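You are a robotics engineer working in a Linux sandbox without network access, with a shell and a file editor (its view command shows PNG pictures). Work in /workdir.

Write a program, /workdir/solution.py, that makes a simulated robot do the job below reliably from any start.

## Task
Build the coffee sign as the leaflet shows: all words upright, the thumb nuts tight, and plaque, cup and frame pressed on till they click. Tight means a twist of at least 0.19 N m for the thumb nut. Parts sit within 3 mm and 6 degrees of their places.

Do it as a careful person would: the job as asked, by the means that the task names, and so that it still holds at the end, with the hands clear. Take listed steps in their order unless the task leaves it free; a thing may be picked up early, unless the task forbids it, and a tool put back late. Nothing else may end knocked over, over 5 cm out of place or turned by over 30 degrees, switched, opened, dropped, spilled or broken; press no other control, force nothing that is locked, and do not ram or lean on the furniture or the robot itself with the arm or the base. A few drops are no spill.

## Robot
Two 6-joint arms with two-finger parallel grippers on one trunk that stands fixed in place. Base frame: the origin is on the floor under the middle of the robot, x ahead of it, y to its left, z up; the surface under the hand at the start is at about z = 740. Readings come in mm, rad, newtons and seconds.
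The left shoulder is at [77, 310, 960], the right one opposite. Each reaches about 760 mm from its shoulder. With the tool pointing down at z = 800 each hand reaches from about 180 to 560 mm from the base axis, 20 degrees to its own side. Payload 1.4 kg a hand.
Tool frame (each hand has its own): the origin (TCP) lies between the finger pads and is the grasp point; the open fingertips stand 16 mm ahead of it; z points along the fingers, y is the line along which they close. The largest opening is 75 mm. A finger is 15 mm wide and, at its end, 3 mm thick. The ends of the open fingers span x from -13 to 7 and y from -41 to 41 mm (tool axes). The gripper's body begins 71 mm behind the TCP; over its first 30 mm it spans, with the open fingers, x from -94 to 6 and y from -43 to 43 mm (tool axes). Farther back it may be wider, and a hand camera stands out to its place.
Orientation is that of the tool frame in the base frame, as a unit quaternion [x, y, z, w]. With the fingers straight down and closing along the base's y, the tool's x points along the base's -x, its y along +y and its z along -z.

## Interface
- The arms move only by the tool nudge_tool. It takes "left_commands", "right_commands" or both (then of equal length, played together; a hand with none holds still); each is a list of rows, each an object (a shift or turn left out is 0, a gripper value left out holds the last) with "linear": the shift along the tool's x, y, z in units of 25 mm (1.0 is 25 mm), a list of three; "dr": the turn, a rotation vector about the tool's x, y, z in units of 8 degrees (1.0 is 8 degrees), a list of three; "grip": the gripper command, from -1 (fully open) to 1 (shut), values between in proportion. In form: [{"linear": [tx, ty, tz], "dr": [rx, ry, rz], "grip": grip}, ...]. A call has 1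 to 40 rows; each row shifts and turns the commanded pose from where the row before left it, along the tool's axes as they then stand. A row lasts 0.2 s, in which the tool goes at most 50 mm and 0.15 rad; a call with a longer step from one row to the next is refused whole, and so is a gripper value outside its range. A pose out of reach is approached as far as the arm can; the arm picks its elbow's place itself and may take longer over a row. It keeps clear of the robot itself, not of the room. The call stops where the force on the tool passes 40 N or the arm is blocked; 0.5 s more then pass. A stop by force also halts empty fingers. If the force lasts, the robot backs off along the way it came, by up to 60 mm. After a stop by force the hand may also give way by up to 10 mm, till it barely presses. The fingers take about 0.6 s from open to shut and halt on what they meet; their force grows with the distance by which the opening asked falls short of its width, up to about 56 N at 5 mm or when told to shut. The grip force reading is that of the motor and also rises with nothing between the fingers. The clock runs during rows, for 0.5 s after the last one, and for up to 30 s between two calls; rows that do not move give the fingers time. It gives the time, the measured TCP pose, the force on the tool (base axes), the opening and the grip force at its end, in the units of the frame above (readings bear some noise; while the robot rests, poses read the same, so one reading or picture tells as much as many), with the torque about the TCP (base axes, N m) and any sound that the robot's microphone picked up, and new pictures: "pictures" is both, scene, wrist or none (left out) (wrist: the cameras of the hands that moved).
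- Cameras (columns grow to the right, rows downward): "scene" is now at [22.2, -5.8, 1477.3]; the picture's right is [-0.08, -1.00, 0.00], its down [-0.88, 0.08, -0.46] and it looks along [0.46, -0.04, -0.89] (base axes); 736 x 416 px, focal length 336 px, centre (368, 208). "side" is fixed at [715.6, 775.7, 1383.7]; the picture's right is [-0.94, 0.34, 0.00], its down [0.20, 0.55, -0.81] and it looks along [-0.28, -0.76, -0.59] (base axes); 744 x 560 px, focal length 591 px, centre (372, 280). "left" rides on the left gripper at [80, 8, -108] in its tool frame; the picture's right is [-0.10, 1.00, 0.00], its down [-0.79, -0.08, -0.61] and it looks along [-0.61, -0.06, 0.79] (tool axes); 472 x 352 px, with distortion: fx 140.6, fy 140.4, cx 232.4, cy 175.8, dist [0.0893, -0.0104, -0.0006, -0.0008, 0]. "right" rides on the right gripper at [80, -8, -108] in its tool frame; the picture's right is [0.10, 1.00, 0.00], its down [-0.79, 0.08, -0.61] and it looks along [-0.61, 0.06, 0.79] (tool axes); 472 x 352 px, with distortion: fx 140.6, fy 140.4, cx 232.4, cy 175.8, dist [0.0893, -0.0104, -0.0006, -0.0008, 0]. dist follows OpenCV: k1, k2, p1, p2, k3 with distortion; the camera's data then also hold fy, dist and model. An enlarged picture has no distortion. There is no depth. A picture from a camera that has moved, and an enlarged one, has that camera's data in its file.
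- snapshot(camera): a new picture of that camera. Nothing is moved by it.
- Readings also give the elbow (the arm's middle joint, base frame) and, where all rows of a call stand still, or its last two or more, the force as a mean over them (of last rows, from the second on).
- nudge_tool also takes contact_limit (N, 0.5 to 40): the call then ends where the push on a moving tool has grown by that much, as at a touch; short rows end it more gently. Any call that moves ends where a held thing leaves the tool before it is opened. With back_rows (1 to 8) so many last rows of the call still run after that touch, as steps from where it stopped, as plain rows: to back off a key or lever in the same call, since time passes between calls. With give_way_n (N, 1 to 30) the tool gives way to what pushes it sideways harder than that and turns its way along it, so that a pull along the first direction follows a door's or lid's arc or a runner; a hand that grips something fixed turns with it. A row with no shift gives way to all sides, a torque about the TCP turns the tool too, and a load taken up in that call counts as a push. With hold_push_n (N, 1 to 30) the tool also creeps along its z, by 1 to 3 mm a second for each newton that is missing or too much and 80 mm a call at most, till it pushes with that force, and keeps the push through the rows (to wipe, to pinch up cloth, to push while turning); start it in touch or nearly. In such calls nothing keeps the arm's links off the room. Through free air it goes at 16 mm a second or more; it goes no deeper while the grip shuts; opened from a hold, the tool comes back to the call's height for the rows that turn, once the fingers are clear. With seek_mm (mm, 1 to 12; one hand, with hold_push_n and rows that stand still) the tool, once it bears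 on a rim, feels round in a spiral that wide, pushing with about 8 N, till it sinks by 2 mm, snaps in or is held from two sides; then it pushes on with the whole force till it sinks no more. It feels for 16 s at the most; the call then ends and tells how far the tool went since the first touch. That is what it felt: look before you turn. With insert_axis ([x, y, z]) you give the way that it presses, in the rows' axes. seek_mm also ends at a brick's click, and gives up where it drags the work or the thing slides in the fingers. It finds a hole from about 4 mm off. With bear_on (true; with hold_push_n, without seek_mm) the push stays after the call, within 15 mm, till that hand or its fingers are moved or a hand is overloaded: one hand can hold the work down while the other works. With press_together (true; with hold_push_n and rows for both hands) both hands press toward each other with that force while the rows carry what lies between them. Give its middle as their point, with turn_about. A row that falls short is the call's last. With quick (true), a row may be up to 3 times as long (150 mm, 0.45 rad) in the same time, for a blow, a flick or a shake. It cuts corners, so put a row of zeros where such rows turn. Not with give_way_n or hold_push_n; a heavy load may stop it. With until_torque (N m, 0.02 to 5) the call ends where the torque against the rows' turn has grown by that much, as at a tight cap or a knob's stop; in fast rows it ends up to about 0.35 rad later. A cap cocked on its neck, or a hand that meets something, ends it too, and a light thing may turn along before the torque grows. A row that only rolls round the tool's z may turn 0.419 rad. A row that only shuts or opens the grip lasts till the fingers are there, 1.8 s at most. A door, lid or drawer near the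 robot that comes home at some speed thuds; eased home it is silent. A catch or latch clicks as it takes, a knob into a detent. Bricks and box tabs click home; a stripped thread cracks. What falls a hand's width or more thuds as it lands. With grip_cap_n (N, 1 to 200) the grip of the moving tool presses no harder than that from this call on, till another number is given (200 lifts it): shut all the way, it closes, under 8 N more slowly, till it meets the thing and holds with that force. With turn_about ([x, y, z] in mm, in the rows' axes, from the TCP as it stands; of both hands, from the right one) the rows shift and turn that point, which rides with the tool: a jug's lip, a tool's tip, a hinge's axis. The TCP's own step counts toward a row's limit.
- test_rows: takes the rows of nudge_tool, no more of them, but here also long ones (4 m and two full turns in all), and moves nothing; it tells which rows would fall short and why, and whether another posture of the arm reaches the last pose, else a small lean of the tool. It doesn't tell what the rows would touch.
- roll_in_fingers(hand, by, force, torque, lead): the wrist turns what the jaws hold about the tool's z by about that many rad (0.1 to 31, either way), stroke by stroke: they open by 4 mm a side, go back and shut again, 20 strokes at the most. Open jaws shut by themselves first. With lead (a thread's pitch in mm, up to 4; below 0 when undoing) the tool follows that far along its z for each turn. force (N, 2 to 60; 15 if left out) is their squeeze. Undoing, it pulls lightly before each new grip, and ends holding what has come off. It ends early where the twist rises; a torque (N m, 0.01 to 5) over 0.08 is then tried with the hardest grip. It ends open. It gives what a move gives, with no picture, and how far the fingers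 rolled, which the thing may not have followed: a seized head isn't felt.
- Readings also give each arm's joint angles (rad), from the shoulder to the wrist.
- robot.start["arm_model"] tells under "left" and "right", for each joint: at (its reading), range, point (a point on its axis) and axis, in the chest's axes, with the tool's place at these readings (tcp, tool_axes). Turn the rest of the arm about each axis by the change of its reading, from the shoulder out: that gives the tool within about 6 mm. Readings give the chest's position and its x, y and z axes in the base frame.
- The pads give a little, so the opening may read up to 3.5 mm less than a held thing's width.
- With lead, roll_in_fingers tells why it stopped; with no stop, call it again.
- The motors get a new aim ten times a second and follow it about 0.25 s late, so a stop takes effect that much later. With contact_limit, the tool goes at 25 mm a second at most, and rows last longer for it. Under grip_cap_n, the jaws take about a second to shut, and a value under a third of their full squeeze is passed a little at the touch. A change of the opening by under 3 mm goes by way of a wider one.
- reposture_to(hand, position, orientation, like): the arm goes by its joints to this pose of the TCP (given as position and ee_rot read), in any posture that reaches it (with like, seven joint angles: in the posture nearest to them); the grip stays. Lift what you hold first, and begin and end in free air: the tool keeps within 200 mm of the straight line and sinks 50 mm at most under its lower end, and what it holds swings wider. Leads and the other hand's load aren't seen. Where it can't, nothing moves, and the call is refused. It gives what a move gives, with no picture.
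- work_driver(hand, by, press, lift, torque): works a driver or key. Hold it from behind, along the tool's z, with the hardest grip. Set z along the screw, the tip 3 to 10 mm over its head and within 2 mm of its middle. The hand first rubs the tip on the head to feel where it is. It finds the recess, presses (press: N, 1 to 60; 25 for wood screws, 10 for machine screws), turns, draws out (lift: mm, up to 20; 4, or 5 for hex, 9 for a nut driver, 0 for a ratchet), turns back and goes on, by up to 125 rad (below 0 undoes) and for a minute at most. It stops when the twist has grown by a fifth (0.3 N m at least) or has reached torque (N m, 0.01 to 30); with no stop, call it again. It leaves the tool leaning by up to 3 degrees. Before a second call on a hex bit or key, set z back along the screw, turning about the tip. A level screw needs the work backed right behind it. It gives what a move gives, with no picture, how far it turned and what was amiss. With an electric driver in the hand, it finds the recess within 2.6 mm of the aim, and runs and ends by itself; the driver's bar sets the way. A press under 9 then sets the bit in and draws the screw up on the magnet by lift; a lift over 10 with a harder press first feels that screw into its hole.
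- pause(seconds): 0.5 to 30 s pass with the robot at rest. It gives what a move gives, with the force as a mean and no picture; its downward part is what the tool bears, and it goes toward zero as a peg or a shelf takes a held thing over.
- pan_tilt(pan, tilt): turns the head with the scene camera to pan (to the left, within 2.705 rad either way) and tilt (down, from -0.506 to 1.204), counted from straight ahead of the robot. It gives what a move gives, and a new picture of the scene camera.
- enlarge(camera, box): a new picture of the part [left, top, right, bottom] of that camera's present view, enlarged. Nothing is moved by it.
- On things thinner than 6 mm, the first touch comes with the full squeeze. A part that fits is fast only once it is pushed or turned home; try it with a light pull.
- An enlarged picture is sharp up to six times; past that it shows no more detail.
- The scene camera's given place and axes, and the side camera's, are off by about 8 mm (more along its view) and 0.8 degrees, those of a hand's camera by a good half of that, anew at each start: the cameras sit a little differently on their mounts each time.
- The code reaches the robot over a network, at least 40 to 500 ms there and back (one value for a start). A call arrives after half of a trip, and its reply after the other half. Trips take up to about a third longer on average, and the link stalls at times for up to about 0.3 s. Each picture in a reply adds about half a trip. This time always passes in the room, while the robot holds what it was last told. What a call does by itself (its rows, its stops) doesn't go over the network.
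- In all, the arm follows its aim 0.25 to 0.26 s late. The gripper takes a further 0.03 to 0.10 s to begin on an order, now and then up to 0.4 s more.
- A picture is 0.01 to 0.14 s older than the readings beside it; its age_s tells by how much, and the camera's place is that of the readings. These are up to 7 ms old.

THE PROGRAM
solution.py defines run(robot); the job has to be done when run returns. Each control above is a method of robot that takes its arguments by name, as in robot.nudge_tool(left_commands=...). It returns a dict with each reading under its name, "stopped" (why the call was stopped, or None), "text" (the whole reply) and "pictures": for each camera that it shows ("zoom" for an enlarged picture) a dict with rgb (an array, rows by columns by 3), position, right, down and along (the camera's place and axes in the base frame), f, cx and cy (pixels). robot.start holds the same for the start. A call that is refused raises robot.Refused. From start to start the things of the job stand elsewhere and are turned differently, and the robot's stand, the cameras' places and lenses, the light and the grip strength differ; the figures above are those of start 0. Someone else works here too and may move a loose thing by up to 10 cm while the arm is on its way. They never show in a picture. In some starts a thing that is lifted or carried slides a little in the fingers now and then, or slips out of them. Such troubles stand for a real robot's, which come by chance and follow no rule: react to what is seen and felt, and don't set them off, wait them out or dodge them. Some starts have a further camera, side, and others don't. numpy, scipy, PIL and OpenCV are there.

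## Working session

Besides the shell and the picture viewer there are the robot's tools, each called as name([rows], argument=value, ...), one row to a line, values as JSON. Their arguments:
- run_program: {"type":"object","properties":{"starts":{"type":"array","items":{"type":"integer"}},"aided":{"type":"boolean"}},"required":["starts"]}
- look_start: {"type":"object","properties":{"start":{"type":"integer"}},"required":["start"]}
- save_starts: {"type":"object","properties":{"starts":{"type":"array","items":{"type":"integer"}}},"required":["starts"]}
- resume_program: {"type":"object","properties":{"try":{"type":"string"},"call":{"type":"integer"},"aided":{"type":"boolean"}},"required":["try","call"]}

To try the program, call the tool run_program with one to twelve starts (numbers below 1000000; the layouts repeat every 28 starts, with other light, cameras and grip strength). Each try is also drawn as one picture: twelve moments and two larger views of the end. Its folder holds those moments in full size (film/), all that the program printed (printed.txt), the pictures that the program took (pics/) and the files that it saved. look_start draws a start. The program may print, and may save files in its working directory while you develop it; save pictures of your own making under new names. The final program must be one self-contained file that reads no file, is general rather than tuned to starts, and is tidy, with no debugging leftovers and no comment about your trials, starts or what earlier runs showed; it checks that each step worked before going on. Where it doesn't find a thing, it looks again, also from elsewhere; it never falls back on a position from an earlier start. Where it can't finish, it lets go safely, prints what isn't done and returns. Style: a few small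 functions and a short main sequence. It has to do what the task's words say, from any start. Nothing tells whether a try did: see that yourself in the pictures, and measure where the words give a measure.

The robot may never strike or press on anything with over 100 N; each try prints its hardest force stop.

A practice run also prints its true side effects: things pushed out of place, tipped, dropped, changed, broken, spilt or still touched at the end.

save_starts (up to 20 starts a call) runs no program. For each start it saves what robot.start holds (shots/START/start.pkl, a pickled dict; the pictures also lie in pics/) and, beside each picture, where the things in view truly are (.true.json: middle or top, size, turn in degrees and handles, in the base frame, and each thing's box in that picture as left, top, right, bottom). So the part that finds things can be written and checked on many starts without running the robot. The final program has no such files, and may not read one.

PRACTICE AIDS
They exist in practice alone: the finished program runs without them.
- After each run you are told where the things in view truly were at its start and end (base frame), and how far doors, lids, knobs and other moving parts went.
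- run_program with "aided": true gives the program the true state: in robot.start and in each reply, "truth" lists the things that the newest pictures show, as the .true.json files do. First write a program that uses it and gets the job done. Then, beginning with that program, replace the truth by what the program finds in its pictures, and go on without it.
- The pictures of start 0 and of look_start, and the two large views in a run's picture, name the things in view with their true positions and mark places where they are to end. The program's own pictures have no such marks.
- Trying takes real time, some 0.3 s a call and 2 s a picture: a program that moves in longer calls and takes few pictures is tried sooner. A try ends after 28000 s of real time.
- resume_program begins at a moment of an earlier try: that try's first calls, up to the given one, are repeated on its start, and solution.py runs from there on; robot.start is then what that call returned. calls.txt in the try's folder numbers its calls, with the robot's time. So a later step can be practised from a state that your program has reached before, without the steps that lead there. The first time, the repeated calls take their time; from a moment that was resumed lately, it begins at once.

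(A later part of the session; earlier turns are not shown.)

```bash
cd /workdir && wc -l src/*.py tools/* && cat src/a_geom.py src/b_shape.py src/c_kit.py
```

```text
   74 src/a_geom.py
   79 src/b_shape.py
   48 src/c_kit.py
  222 src/d_fit.py
   98 src/f_kin.py
  149 src/g_arm.py
   29 src/h_map.py
  117 src/i_find.py
  129 src/k_bench.py
   57 src/l_survey.py
   95 src/m_plan.py
  161 src/p_act.py
  161 src/r_build.py
   19 src/z_main.py
    8 tools/build.py
   58 tools/dev.py
    4 tools/lg
   27 tools/lib.py
   39 tools/mock.py
   12 tools/mont.py
 1586 total
"""Builds the coffee tag sign: tags, thumb nuts, plaque, cup and frame, in the leaflet's order.

Everything is located by fitting the edges of simple solid models to enlarged pictures.
Lengths are in mm, angles in rad, poses are 4 x 4 matrices.
"""
import contextlib
import itertools

import cv2
import numpy as np
from scipy import linalg, ndimage, optimize
from scipy.spatial import ConvexHull
from scipy.spatial.transform import Rotation

DEG = np.pi / 180
TABLE = 740.0


class Failure(Exception):
    """A step did not work."""


# ---------------------------------------------------------------- poses

def pose(shift=(0, 0, 0), turn=(0, 0, 0)):
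    T = np.eye(4)
    T[:3, :3] = Rotation.from_rotvec(turn).as_matrix()
    T[:3, 3] = shift
    return T


def flat(x, y, yaw=0.0, z=TABLE):
    return pose((x, y, z), (0, 0, yaw))


def inv(T):
    return np.linalg.inv(T)


def twist(T):
    """A pose as six numbers: its shift and its rotation vector."""
    return np.r_[T[:3, 3], Rotation.from_matrix(T[:3, :3]).as_rotvec()]


def untwist(six):
    return pose(six[:3], six[3:])


def apply(T, points):
    return np.asarray(points, float) @ T[:3, :3].T + T[:3, 3]


def raised(T, height):
    return pose((0, 0, height)) @ T


def yaw_of(T):
    return np.arctan2(T[1, 0], T[0, 0])


def adjoint(T):
    """Takes a small motion from the axes of a pose to the axes that the pose is given in."""
    R = T[:3, :3]
    return np.block([[R, np.cross(T[:3, 3], R.T).T], [0 * R, R]])


def unit(v):
    return v / (np.linalg.norm(v, axis=-1, keepdims=True) + 1e-12)


def length(v):
    return np.linalg.norm(v, axis=-1)


# ---------------------------------------------------------------- solid models

WARM, DARK, LIGHT, PLAIN, FINGER = range(5)     # how a surface differs from what is seen behind it


def circle(x, y, radius, corners=16):
    angles = np.arange(corners) * 2 * np.pi / corners
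    return np.c_[x + radius * np.cos(angles), y + radius * np.sin(angles)]


def rectangle(x0, x1, y0, y1):
    return np.array([(x0, y0), (x1, y0), (x1, y1), (x0, y1)], float)


def prism(outline, *heights):
    return np.array([(x, y, z) for z in heights for x, y in outline], float)


def hull_edges(corners):
    """The edges of a convex solid: both ends and the normals of the two faces that meet there."""
    hull = ConvexHull(corners)
    for face, neighbours in enumerate(hull.neighbors):
        for k, other in enumerate(neighbours):
            normals = hull.equations[[face, other], :3]
            if face < other and normals[0] @ normals[1] < 0.9999:
                yield (*corners[np.delete(hull.simplices[face], k)], *normals[np.argsort(-normals[:, 2])])


def hole_edges(x, y, z, radius):
    rim = prism(circle(x, y, radius, 24), z)
    for a, b in zip(rim, np.roll(rim, 1, axis=0)):
        yield a, b, np.array([0, 0, 1.0]), unit(np.array([x, y, z]) - (a + b) / 2)


class Shape:
    """Convex solids, each given as (corners, shade), with round holes; keeps points along their edges."""

    def __init__(self, solids, holes=(), spacing=2.0):
        edges = [(edge, shade, k) for k, (corners, shade) in enumerate(solids) for edge in hull_edges(corners)]
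        edges += [(edge, LIGHT, -1) for hole in holes for edge in hole_edges(*hole)]
        rows = []
        for (a, b, upper, lower), shade, k in edges:
            count = max(1, round(length(b - a) / spacing))
            rows += [np.r_[a + (b - a) * (i + 0.5) / count, (b - a) / count, upper, lower, shade, k]
                     for i in range(count)]
        rows = np.array(rows)
        self.points, self.steps, self.upper, self.lower = np.split(rows[:, :12], 4, axis=1)
        self.shade, self.solid = rows[:, 12:].T.astype(int)
        self.solids = [corners for corners, _ in solids]
        self.faces = [np.unique(ConvexHull(corners).equations.round(5), axis=0) for corners in self.solids]
        self.corners = np.vstack(self.solids)
        self.outline = self.corners[ConvexHull(self.corners[:, :2]).vertices, :2]

    def hides(self, eye, points, margin):
        """Which points lie behind the shape, grown by the margin, as seen from the eye."""
        hidden = np.zeros(len(points), bool)
        rays = eye - points
        for corners, faces in zip(self.solids, self.faces):
            middle = corners.mean(0)
            near = np.flatnonzero(length(np.cross(middle - points, unit(rays)))
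                                  < length(corners - middle).max() + 2 * abs(margin))
            gap = points[near] @ faces[:, :3].T + faces[:, 3] - margin
            rate = rays[near] @ faces[:, :3].T + 1e-9
            enter = np.where(rate < 0, -gap / rate, 0).max(1, initial=0)
            leave = np.where(rate > 0, -gap / rate, 1).min(1, initial=1)
            hidden[near] |= enter < leave
        return hidden

    def edges_seen(self, eye):
        """The edge points that show from the eye, and whether each lies on the shape's outline."""
        rays = eye - self.points
        upper, lower = (rays * self.upper).sum(1) > 0, (rays * self.lower).sum(1) > 0
        sharp = (self.upper * self.lower).sum(1) < 0.5
        seen = np.flatnonzero((upper != lower) | (upper & sharp))
        beside = self.points[seen] + (0.7, 0.7, -0.15) * unit(self.upper[seen] + self.lower[seen])
        seen = seen[np.where(self.solid[seen] < 0, upper[seen], ~self.hides(eye, beside, -0.05))]
        return seen, (upper != lower)[seen]


# ---------------------------------------------------------------- the kit

BOARD_TOP, PEG_TOP, THREAD_TOP, STUD_TOP = 14.0, 21.5, 31.0, 37.0
TAG_THICK, THICK = 10.4, 13.6
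STUDS = [(x, 57.0) for x in (-78.0, 0, 78.0)]
TAG_PEGS = [(x, -20.0) for x, _ in STUDS]
SNAP_PEGS = ([(sx * 100.0, sy * 92.7) for sx in (-1, 1) for sy in (-1, 1)]
             + [(sx * 132.7, sy * 55.0) for sx in (-1, 1) for sy in (-1, 1)]
             + [(-77.0, -62.0), (13.0, -62.0), (71.0, -60.0), (85.0, -60.0)])
TAG_HOLE = 38.0


def pin(x, y, top, radius, tip):
    return np.r_[prism(circle(x, y, radius), BOARD_TOP, top - 1.7), prism(circle(x, y, tip), top)], WARM


BOARD = Shape([(prism(rectangle(-140, 140, -100, 100), 0, BOARD_TOP), DARK)]
              + [pin(x, y, STUD_TOP, 3.0, 2.0) for x, y in STUDS]
              + [pin(x, y, BOARD_TOP + 5.5, 2.88, 1.4) for x, y in TAG_PEGS]
              + [pin(x, y, PEG_TOP, 2.88, 1.4) for x, y in SNAP_PEGS], spacing=4.0)
TAG = Shape([(prism([(-28, -54), (28, -54), (28, 30), (12, 54), (-12, 54), (-28, 30)], 0, TAG_THICK), WARM)],
            holes=[(0, TAG_HOLE, TAG_THICK, 3.55)])
NUT = Shape([(prism(circle(0, 0, 13, 12), 3.8, THICK), LIGHT)], holes=[(0, 0, THICK, 3.35)], spacing=1.5)
PLAQUE = Shape([(prism(rectangle(-68, 68, -12, 12), 0, THICK), LIGHT)])
CUP = Shape([(prism(rectangle(-14, 14, -11, 11), 0, THICK), WARM),
             (prism(rectangle(-19.4, 19.4, -15, -11), 0, THICK), WARM),
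             (prism(circle(18.6, 2, 7.3, 24), 0, THICK), WARM)], holes=[(18.6, 2, THICK, 4.0)], spacing=1.5)
LONG_RAIL = Shape([(prism(rectangle(-140, 140, -7.45, 7.45), 0, 14), WARM)], spacing=2.5)
SHORT_RAIL = Shape([(prism(rectangle(-84.7, 84.7, -7.45, 7.45), 0, 14), WARM)], spacing=2.5)


def seats(x, y, yaws=(0,), z=BOARD_TOP):
    return np.array([flat(x, y, yaw * DEG, z) for yaw in yaws])


# The parts in the leaflet's order: name, shape, and the poses on the board that are right for it.
WORDS = dict(zip(("CO", "FF", "EE"), STUDS))
PARTS = [*((f"{word} tag", TAG, seats(x, y - TAG_HOLE)) for word, (x, y) in WORDS.items()),
         *((f"{word} nut", NUT, seats(x, y, range(0, 360, 30), THREAD_TOP)) for word, (x, y) in WORDS.items()),
         ("cup", CUP, seats(78, -60)),
         ("plaque", PLAQUE, seats(-32, -62)),
         ("upper rail", LONG_RAIL, seats(0, 92.7, (0, 180))),
         ("lower rail", LONG_RAIL, seats(0, -92.7, (0, 180))),
         ("left rail", SHORT_RAIL, seats(-132.7, 0, (90, -90))),
         ("right rail", SHORT_RAIL, seats(132.7, 0, (90, -90)))]
PLAQUE_INK = [(23, 0.5), (-28, 3), (-8, -1), (3, -4.5), (-49, -5)]      # printed spots whose opposites are blank
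```

```bash
cd /workdir && cat src/d_fit.py src/h_map.py src/i_find.py
```

```text
# ---------------------------------------------------------------- fitting models to pictures

class Body:
    """Something with a pose, relative to its parent if it has one, and maybe with a shape."""

    def __init__(self, local, shape=None, parent=None, name=""):
        self.local, self.shape, self.parent, self.name = local, shape, parent, name

    @property
    def pose(self):
        return self.local if self.parent is None else self.parent.pose @ self.local

    def attach(self, parent):
        self.local, self.parent = (self.pose if parent is None else inv(parent.pose) @ self.pose), parent

    def rides_on(self, other):
        return self is other or (self.parent is not None and self.parent.rides_on(other))


def camera_pose(picture):
    T = np.eye(4)
    T[:3, :3] = Rotation.from_matrix(np.c_[picture["right"], picture["down"], picture["along"]]).as_matrix()
    T[:3, 3] = picture["position"]
    return T


def sample(image, pixels):
    """The image's values at a two-dimensional array of pixel positions."""
    return cv2.remap(image, pixels.astype(np.float32), None, cv2.INTER_LINEAR, borderMode=cv2.BORDER_REPLICATE)


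class View:
    """An undistorted picture together with the body of the camera that took it."""

    def __init__(self, picture, camera):
        self.camera, self.f, self.screens = camera, picture["f"], []
        self.centre = np.array([picture["cx"], picture["cy"]]) - 0.5
        self.image = cv2.GaussianBlur(np.float32(picture["rgb"]), (0, 0), 0.7)
        self.size = np.array(self.image.shape[1::-1])

    def project(self, points):
        p = apply(inv(self.camera.pose), points)
        return self.f * p[..., :2] / np.maximum(p[..., 2:], 1e-3) + self.centre

    def contains(self, pixels, border=4):
        return ((pixels > border) & (pixels < self.size - 1 - border)).all(-1)


def warmth(colour):
    return np.log((colour[..., 0] + 12) / (colour[..., 2] + 12))


def lightness(colour):
    return np.log(colour.mean(-1) + 12)


class Trace:
    """A body's visible edge points in one view, each with the picture's edges that lie across it."""

    def __init__(self, view, body, others):
        self.view, self.body = view, body
        shape, T, eye = body.shape, body.pose, view.camera.pose[:3, 3]
        seen, outer = shape.edges_seen(apply(inv(T), eye))
        points = apply(T, shape.points[seen])
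        keep = view.contains(view.project(points))
        for other in others:
            if other is not body and keep.any():
                back = inv(other.pose)
                keep[keep] = ~other.shape.hides(apply(back, eye), apply(back, points[keep]), 0.4)
        seen, outer, points = seen[keep], outer[keep], points[keep]
        self.seen, self.pixels = seen, view.project(points)
        along = view.project(points + shape.steps[seen] @ T[:3, :3].T) - self.pixels
        self.span = np.minimum(length(along), 8)
        outward = np.where(outer[:, None] & (shape.solid[seen, None] >= 0),
                           shape.lower[seen] + shape.upper[seen], shape.lower[seen])
        outward = view.project(points + 0.1 * outward @ T[:3, :3].T) - self.pixels
        self.across = unit(along) @ np.array([[0, 1], [-1, 0]])
        self.across *= np.where((self.across * outward).sum(1) < 0, -1, 1)[:, None]
        self.span *= np.where(shape.shade[seen] == DARK, np.where(shape.points[seen, 2] < 1, 0.1, 0.5), 1)
        self.span *= outer | (shape.shade[seen] != FINGER)
        self.shade = np.where(outer | (shape.solid[seen] < 0), shape.shade[seen], PLAIN)

    def find_edges(self, reach):
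        """Sets offsets and merits: where the strongest few edges cross each point's normal, and how good they are."""
        steps = np.arange(-reach, reach + 1.0)
        line = self.pixels[:, None] + steps[:, None] * self.across[:, None]
        side = (self.across @ np.array([[0, 1.2], [-1.2, 0]]))[:, None]
        colour = sum(sample(self.view.image, line + k * side) for k in (-1, 0, 1)) / 3
        slope = length(np.gradient(colour, axis=1))
        inner, outer = np.roll(colour, 2, axis=1), np.roll(colour, -2, axis=1)
        warmer, lighter = warmth(inner) - warmth(outer), lightness(inner) - lightness(outer)
        cue = np.choose(self.shade[:, None],
                        [warmer / 0.08, 0.7 - lighter, np.maximum(lighter, warmer) / 0.08, 0.7 + lighter, 1])
        contrast = (slope - np.minimum(np.roll(slope, 3, axis=1), np.roll(slope, -3, axis=1))) / (length(colour) + 40)
        merit = contrast ** 2 / (contrast ** 2 + 0.03 ** 2) * np.clip(cue, 0.15, 1)
        merit *= (slope == ndimage.maximum_filter1d(slope, 5, axis=1)) & (abs(steps) < reach - 1)
        before, after = np.roll(slope, 1, axis=1), np.roll(slope, -1, axis=1)
        fine = np.clip(0.5 * (after - before) / np.maximum(2 * slope - before - after, 1e-6), -0.5, 0.5)
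        best = np.argsort(-merit, axis=1)[:, :5]
        self.offsets = np.take_along_axis(steps + fine, best, axis=1)
        self.merits = np.take_along_axis(merit, best, axis=1)

    def points(self):
        return apply(self.body.pose, self.body.shape.points[self.seen])

    def match(self, blur):
        """For each point the distance to its likeliest edge (px), and the belief that it has one."""
        moved = ((self.view.project(self.points()) - self.pixels) * self.across).sum(1)
        gaps = self.offsets - moved[:, None]
        odds = self.merits * np.exp(-0.5 * (gaps / blur) ** 2)
        best = np.arange(len(gaps)), odds.argmax(1)
        return gaps[best], odds[best] / (odds[best] + 0.15) * 1.15

    def slopes(self, mover, way):
        """How far each point goes along a way in the picture (px) for each of a body's six small motions."""
        sign = self.body.rides_on(mover) - self.view.camera.rides_on(mover)
        if not sign:
            return np.zeros((len(way), 6))
        camera, points = self.view.camera.pose, self.points()
        p = apply(inv(camera), points)
        pull = np.c_[way, -(way * p[:, :2]).sum(1) / p[:, 2]] * self.view.f / p[:, 2:]
        pull = pull @ camera[:3, :3].T @ mover.pose[:3, :3]
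        return sign * np.c_[pull, np.cross(apply(inv(mover.pose), points), pull)]


def traces_of(views, bodies, screens):
    traces = [Trace(view, body, [*bodies, *screens, *view.screens]) for view in views for body in bodies]
    return [trace for trace in traces if len(trace.seen)]


def search(view, bodies, mover, doubt, screens=()):
    """Coarse alignment: tries many poses of one body and keeps that whose outlines part the colours best."""
    traces = [t for t in traces_of([view], bodies, screens) if t.body.rides_on(mover) != view.camera.rides_on(mover)]
    if not traces:
        return
    pixels, across, shade, span = (np.concatenate([getattr(t, key) for t in traces])
                                   for key in ("pixels", "across", "shade", "span"))
    flow = np.stack([np.vstack([t.slopes(mover, way + 0 * t.pixels) for t in traces]) for way in np.eye(2)], 1)
    random, root = np.random.default_rng(0), np.linalg.cholesky(doubt)
    odds = span * (shade != PLAIN) + 1e-6
    some = random.choice(len(odds), 250, p=odds / odds.sum())
    fields = np.dstack([warmth(view.image), lightness(view.image)])
    tries = random.normal(size=(4000, 6)) * 1.3
    for blur in (8, 8, 5, 5, 3, 3, 2, 1.5):
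        soft = cv2.GaussianBlur(fields, (0, 0), blur)
        moved = pixels[some] + np.einsum("pak,tk->tpa", flow[some] @ root, tries, optimize=True)
        steps = sample(soft, moved - blur * across[some]) - sample(soft, moved + blur * across[some])
        steps = np.tanh((steps * np.float32([(8, 0), (0, -4), (6, 4), (0, 0), (0, 4)])[shade[some]]).sum(2))
        scores = np.where(shade[some] == FINGER, abs(steps), steps).mean(1) - 0.004 * (tries ** 2).sum(1)
        best = tries[np.argsort(-scores)[:60]]
        parents, plus, minus = best[random.integers(len(best), size=(3, 1200))]
        tries = np.r_[best, parents + (plus - minus) * random.uniform(0, 0.7, (1200, 1))]
    mover.local = mover.local @ untwist(root @ best[0])


class Fit:
    """Moves the free bodies till the models' edges lie on the pictures' edges.

    free gives each body that may move the covariance (in its own axes) of its present pose;
    screens only hide things; reach is how far off the edges may be at first (px).
    """

    def __init__(self, views, bodies, free, screens=(), reach=12):
        self.free = list(free)
        self.priors = [body.local.copy() for body in free]
        self.information = self.firmness = linalg.block_diag(*map(inv, free.values()))
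        blur = reach / 2
        while True:
            self.traces = traces_of(views, bodies, screens)
            for trace in self.traces:
                trace.find_edges(int(2.5 * blur) + 4)
            for shrink in (1, 1, 0.8, 0.65, 0.5) if free else ():
                self.step(max(blur * shrink, 0.8))
            if blur <= 1.5:
                break
            blur = max(blur / 2.5, 1.0)

    def step(self, blur):
        drift = np.concatenate([twist(inv(prior) @ body.local) for prior, body in zip(self.priors, self.free)])
        self.information, pull = self.firmness, -self.firmness @ drift
        for trace in self.traces:
            gaps, belief = trace.match(blur)
            slopes = np.hstack([trace.slopes(body, trace.across) for body in self.free])
            weighted = slopes.T * belief * trace.span / (8 * blur ** 2)
            self.information, pull = self.information + weighted @ slopes, pull + weighted @ gaps
        for body, six in zip(self.free, np.linalg.solve(self.information, pull).reshape(-1, 6)):
            body.local = body.local @ untwist(six)

    def support(self, body, view=None):
        """The share of a body's visible edges that the pictures confirm."""
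        traces = [t for t in self.traces if t.body is body and view in (None, t.view)]
        return sum(t.match(1.0)[1] @ t.span for t in traces) / (sum(t.span.sum() for t in traces) + 10)

    def quality(self, body):
        """Half the support, half how much of the body's outline has the right colours, its sides counting alike."""
        shares = np.zeros((2, 4))
        for t in self.traces:
            if t.body is body:
                x, y, _ = (body.shape.upper + body.shape.lower)[t.seen].T
                sides, spans = (np.arctan2(y, x) * 2 / np.pi).round().astype(int) % 4, t.span * (t.shade != PLAIN)
                shares += np.bincount(sides, spans * (t.match(1.2)[1] > 0.75), 4), np.bincount(sides, spans, 4)
        return (self.support(body) + np.average(shares[0] / (shares[1] + 1), weights=np.clip(shares[1], 1, 20))) / 2

    def extent(self, body):
        """How long a body's visible edges are in the pictures (px)."""
        return sum(t.span.sum() for t in self.traces if t.body is body)

    def covariance(self, body):
        k = 6 * self.free.index(body)
        return np.linalg.inv(self.information)[k:k + 6, k:k + 6]


def spread(shift, turn):
    """The covariance of a pose that may be off by so many mm and degrees."""
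    return np.diag(np.r_[np.ones(3) * shift, np.ones(3) * turn * DEG] ** 2)


def sliding(shift, turn):
    """The spread of a thing that lies flat on the table."""
    return spread((shift, shift, 0.001), (0.0001, 0.0001, turn))


# ---------------------------------------------------------------- the table from above

CELL, MAP_CORNER, MAP_SIZE = 2.0, np.array([0.0, -800.0]), (480, 800)
HOVER = 48.0        # a height over the table that clears all of the kit


def cells(points):
    """The index, into a map of the table, of the cells under some points."""
    index = np.clip(((points[..., :2] - MAP_CORNER) / CELL).round().astype(int), 0, np.subtract(MAP_SIZE, 1))
    return index[..., 0], index[..., 1]


def stamp(grid, points, value):
    """Sets the cells within the convex hull of some points."""
    rows, columns = cells(points)
    cv2.fillConvexPoly(grid, cv2.convexHull(np.int32([columns, rows]).T.copy()), float(value))


def grown(grid, margin):
    size = 2 * round(margin / CELL) + 1
    return cv2.dilate(grid, cv2.getStructuringElement(cv2.MORPH_ELLIPSE, (size, size)))


def headroom(heights, poses, points):
    """For each of an array of poses, how far points that ride on it stay above a map of heights."""
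    places = points @ np.swapaxes(poses[..., :3, :3], -1, -2) + poses[..., None, :3, 3]
    return (places[..., 2] - heights[cells(places)]).min(-1)


# ---------------------------------------------------------------- finding things

def colours_at(views, points):
    """The colours that the views show at a two-dimensional array of points, and where any view shows them."""
    image, shown = np.zeros(points.shape, np.float32), np.zeros(points.shape[:2], bool)
    for view in views:
        pixels = view.project(points)
        inside = view.contains(pixels, 1)
        image[inside], shown[inside] = sample(view.image, pixels)[inside], True
    return image, shown


class Overview:
    """Pictures from above, joined into maps of edges and of what stands out from the table."""

    def __init__(self, views, height=THICK):
        ground = np.moveaxis(np.indices(MAP_SIZE), 0, -1) * CELL + MAP_CORNER
        image, shown = colours_at(views, np.dstack([ground, np.full(MAP_SIZE, TABLE + height)]))
        self.views, image, shown = views, cv2.GaussianBlur(image, (0, 0), 0.7), ndimage.minimum_filter(shown, 7)
        dx, dy = np.gradient(np.log(image + 12), axis=(0, 1))
        slopes = np.float32([length(dx * np.cos(a) + dy * np.sin(a)) * shown for a in np.arange(12) * np.pi / 12])
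        self.contrast = slopes.max(0)
        self.edges = np.tanh(np.maximum(np.roll(slopes, 6, axis=0) - slopes, 0) / 0.08)
        warm, light = warmth(image), lightness(image)
        self.warm = np.clip((warm - ndimage.grey_opening(warm, 37) - 0.04) / 0.1, 0, 1)
        self.light = np.clip((light - ndimage.uniform_filter(light, 31)) / 0.15, 0, 1)

    def guesses(self, shape, area):
        """Poses within an area at which the outline of a shape's top lies on edges, the likeliest first."""
        rim = np.flatnonzero((shape.upper[:, 2] > 0.99) & (abs(shape.lower[:, 2]) < 0.1) & (shape.solid >= 0))
        sparse = np.cumsum(1 / (shape.lower[rim] @ shape.lower[rim].T > 0.8).sum(1) ** 0.6)
        rim = rim[np.searchsorted(sparse, np.linspace(0, sparse[-1], 36))]
        fill = {BOARD: 1 - self.light, PLAQUE: self.light, NUT: np.maximum(self.warm, self.light)}.get(shape, self.warm)
        (rows, columns), pad = ndimage.find_objects(np.uint8(area))[0], 90
        maps = np.pad([*self.edges, fill], ((0, 0), (pad, pad), (pad, pad)))

        def mean_under(points, layers):
            shifts = (points[:, :2] / CELL).round().astype(int) + pad
            return sum(maps[k, i:, j:][rows, columns] for k, (i, j) in zip(layers, shifts)) / len(shifts)

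        scores, yaws = np.zeros((2, *MAP_SIZE), np.float32)
        for yaw in np.arange(0, np.pi * (2 if shape in (TAG, CUP) else 1), 3.2 / length(shape.outline).max()):
            points, steps = (apply(flat(0, 0, yaw, 0), vectors[rim]) for vectors in (shape.points, shape.steps))
            ways = (np.arctan2(steps[:, 1], steps[:, 0]) * 12 / np.pi).round().astype(int) % 12
            score = mean_under(points, ways) * (0.3 + mean_under(0.7 * points[::4], [-1] * 9))
            yaws[rows, columns][score > scores[rows, columns]] = yaw
            scores[rows, columns] = np.maximum(scores[rows, columns], score)
        peaks = np.argwhere((scores == ndimage.maximum_filter(scores, 9)) & (scores > 0.3) & area)
        peaks = peaks[np.argsort(-scores[tuple(peaks.T)])]
        return [flat(*(peak * CELL + MAP_CORNER), yaws[tuple(peak)]) for peak in peaks]

    def verify(self, shape, guess, known, riders=()):
        """Fits a shape, with the things that ride on it, near a guess. Returns how well it fits, and its body."""
        body = Body(guess, shape)
        bodies = [body, *(Body(rider.local, rider.shape, body) for rider in riders)]
        doubt = spread((6, 6, 10), (1, 1, 8)) if shape is BOARD else sliding(6, 8)
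        fit = Fit(self.views, bodies, {body: doubt}, known, reach=10)
        body.local = flat(*body.local[:2, 3], yaw_of(body.local))
        return np.mean([fit.quality(each) for each in bodies]), body

    def find(self, shape, count, area, known, riders=()):
        """The poses of up to so many things of one shape that lie within an area, apart from the known things."""
        found, tried, chosen = [], [], []
        for guess in self.guesses(shape, area & ~footprints(known, 8)):
            if len(tried) < (2 if shape is BOARD else 3 * count + 5) and not footprints(tried, 4)[cells(guess[:, 3])]:
                tried.append(Body(guess, shape))
                found += [self.verify(shape, guess @ flat(0, 0, quarters * np.pi / 2, 0), known, riders)
                          for quarters in {BOARD: (0, 2), TAG: (0, 2), CUP: range(4)}.get(shape, (0,))]
        for quality, body in sorted(found, key=lambda pair: -pair[0]):
            if quality > SEEN and not footprints(known + chosen)[cells(apply(body.pose, 0.6 * shape.points))].any():
                chosen.append(body)
                body.q = quality  #DEV
        note("  find", SHAPE_NAMES()[shape], count, [(round(b.q, 2), *tw(b.pose)[[0, 1, 5]].round()) for b in chosen[:count + 1]])  #DEV
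        return [body.pose for body in chosen[:count]]

    def clutter(self, things):
        """Heights for what else stands on the table, taken to be the taller the wider it is."""
        busy = np.uint8((self.contrast > 0.1) & ~footprints(things, 18))
        solid = (1 - grown(1 - grown(busy, 36), 36)) * ~footprints(things, 14)
        depth = CELL * cv2.distanceTransform(solid, cv2.DIST_L2, 3)
        depth *= grown(np.uint8(depth > 30), 50)
        return TABLE + np.clip(np.minimum(3 * (depth - 3), 16 + 1.5 * depth), 0, 200)


def footprints(things, margin=0):
    grid = np.zeros(MAP_SIZE, np.uint8)
    for thing in things:
        stamp(grid, apply(thing.pose, thing.shape.corners), 1)
    return grown(grid, margin) > 0


def reassign(things, costs):
    """Deals the poses of like things out anew; costs has a row for each thing and a column for each pose."""
    poses = [things[k].local for k in optimize.linear_sum_assignment(np.reshape(costs, [len(things)] * 2))[1]]
    for thing, local in zip(things, poses):
        thing.local = local


def read_tags(views, tags):
    """Tells the tags apart: FF has letters lighter than its ground, and EE is the reddest."""
    face, looks = np.dstack([*np.mgrid[-25:25, -45:25], np.full((50, 70), TAG_THICK)]), []
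    for tag in tags:
        colours = colours_at(views, apply(tag.pose, face))[0]
        light, (red, green, _) = lightness(colours), np.median(colours, (0, 1)) + 1
        looks.append({"CO tag": 0, "FF tag": 5 * (light.mean() - np.median(light)), "EE tag": red / green})
    note("  tags", [[round(float(v), 2) for v in look.values()] for look in looks])  #DEV
    reassign(tags, [[-look[tag.name] for look in looks] for tag in tags])


def read_plaque(views, plaque):
    """Turns the plaque's pose round if its words run the other way."""
    ways = [plaque.local, plaque.local @ flat(0, 0, np.pi, 0)]
    spots = prism(PLAQUE_INK, THICK)[:, None] + prism(circle(0, 0, 1, 8), 0)
    note("  ink", [lightness(colours_at(views, apply(way, spots))[0]).mean() for way in ways])  #DEV
    plaque.local = min(ways, key=lambda way: lightness(colours_at(views, apply(way, spots))[0]).mean())
```

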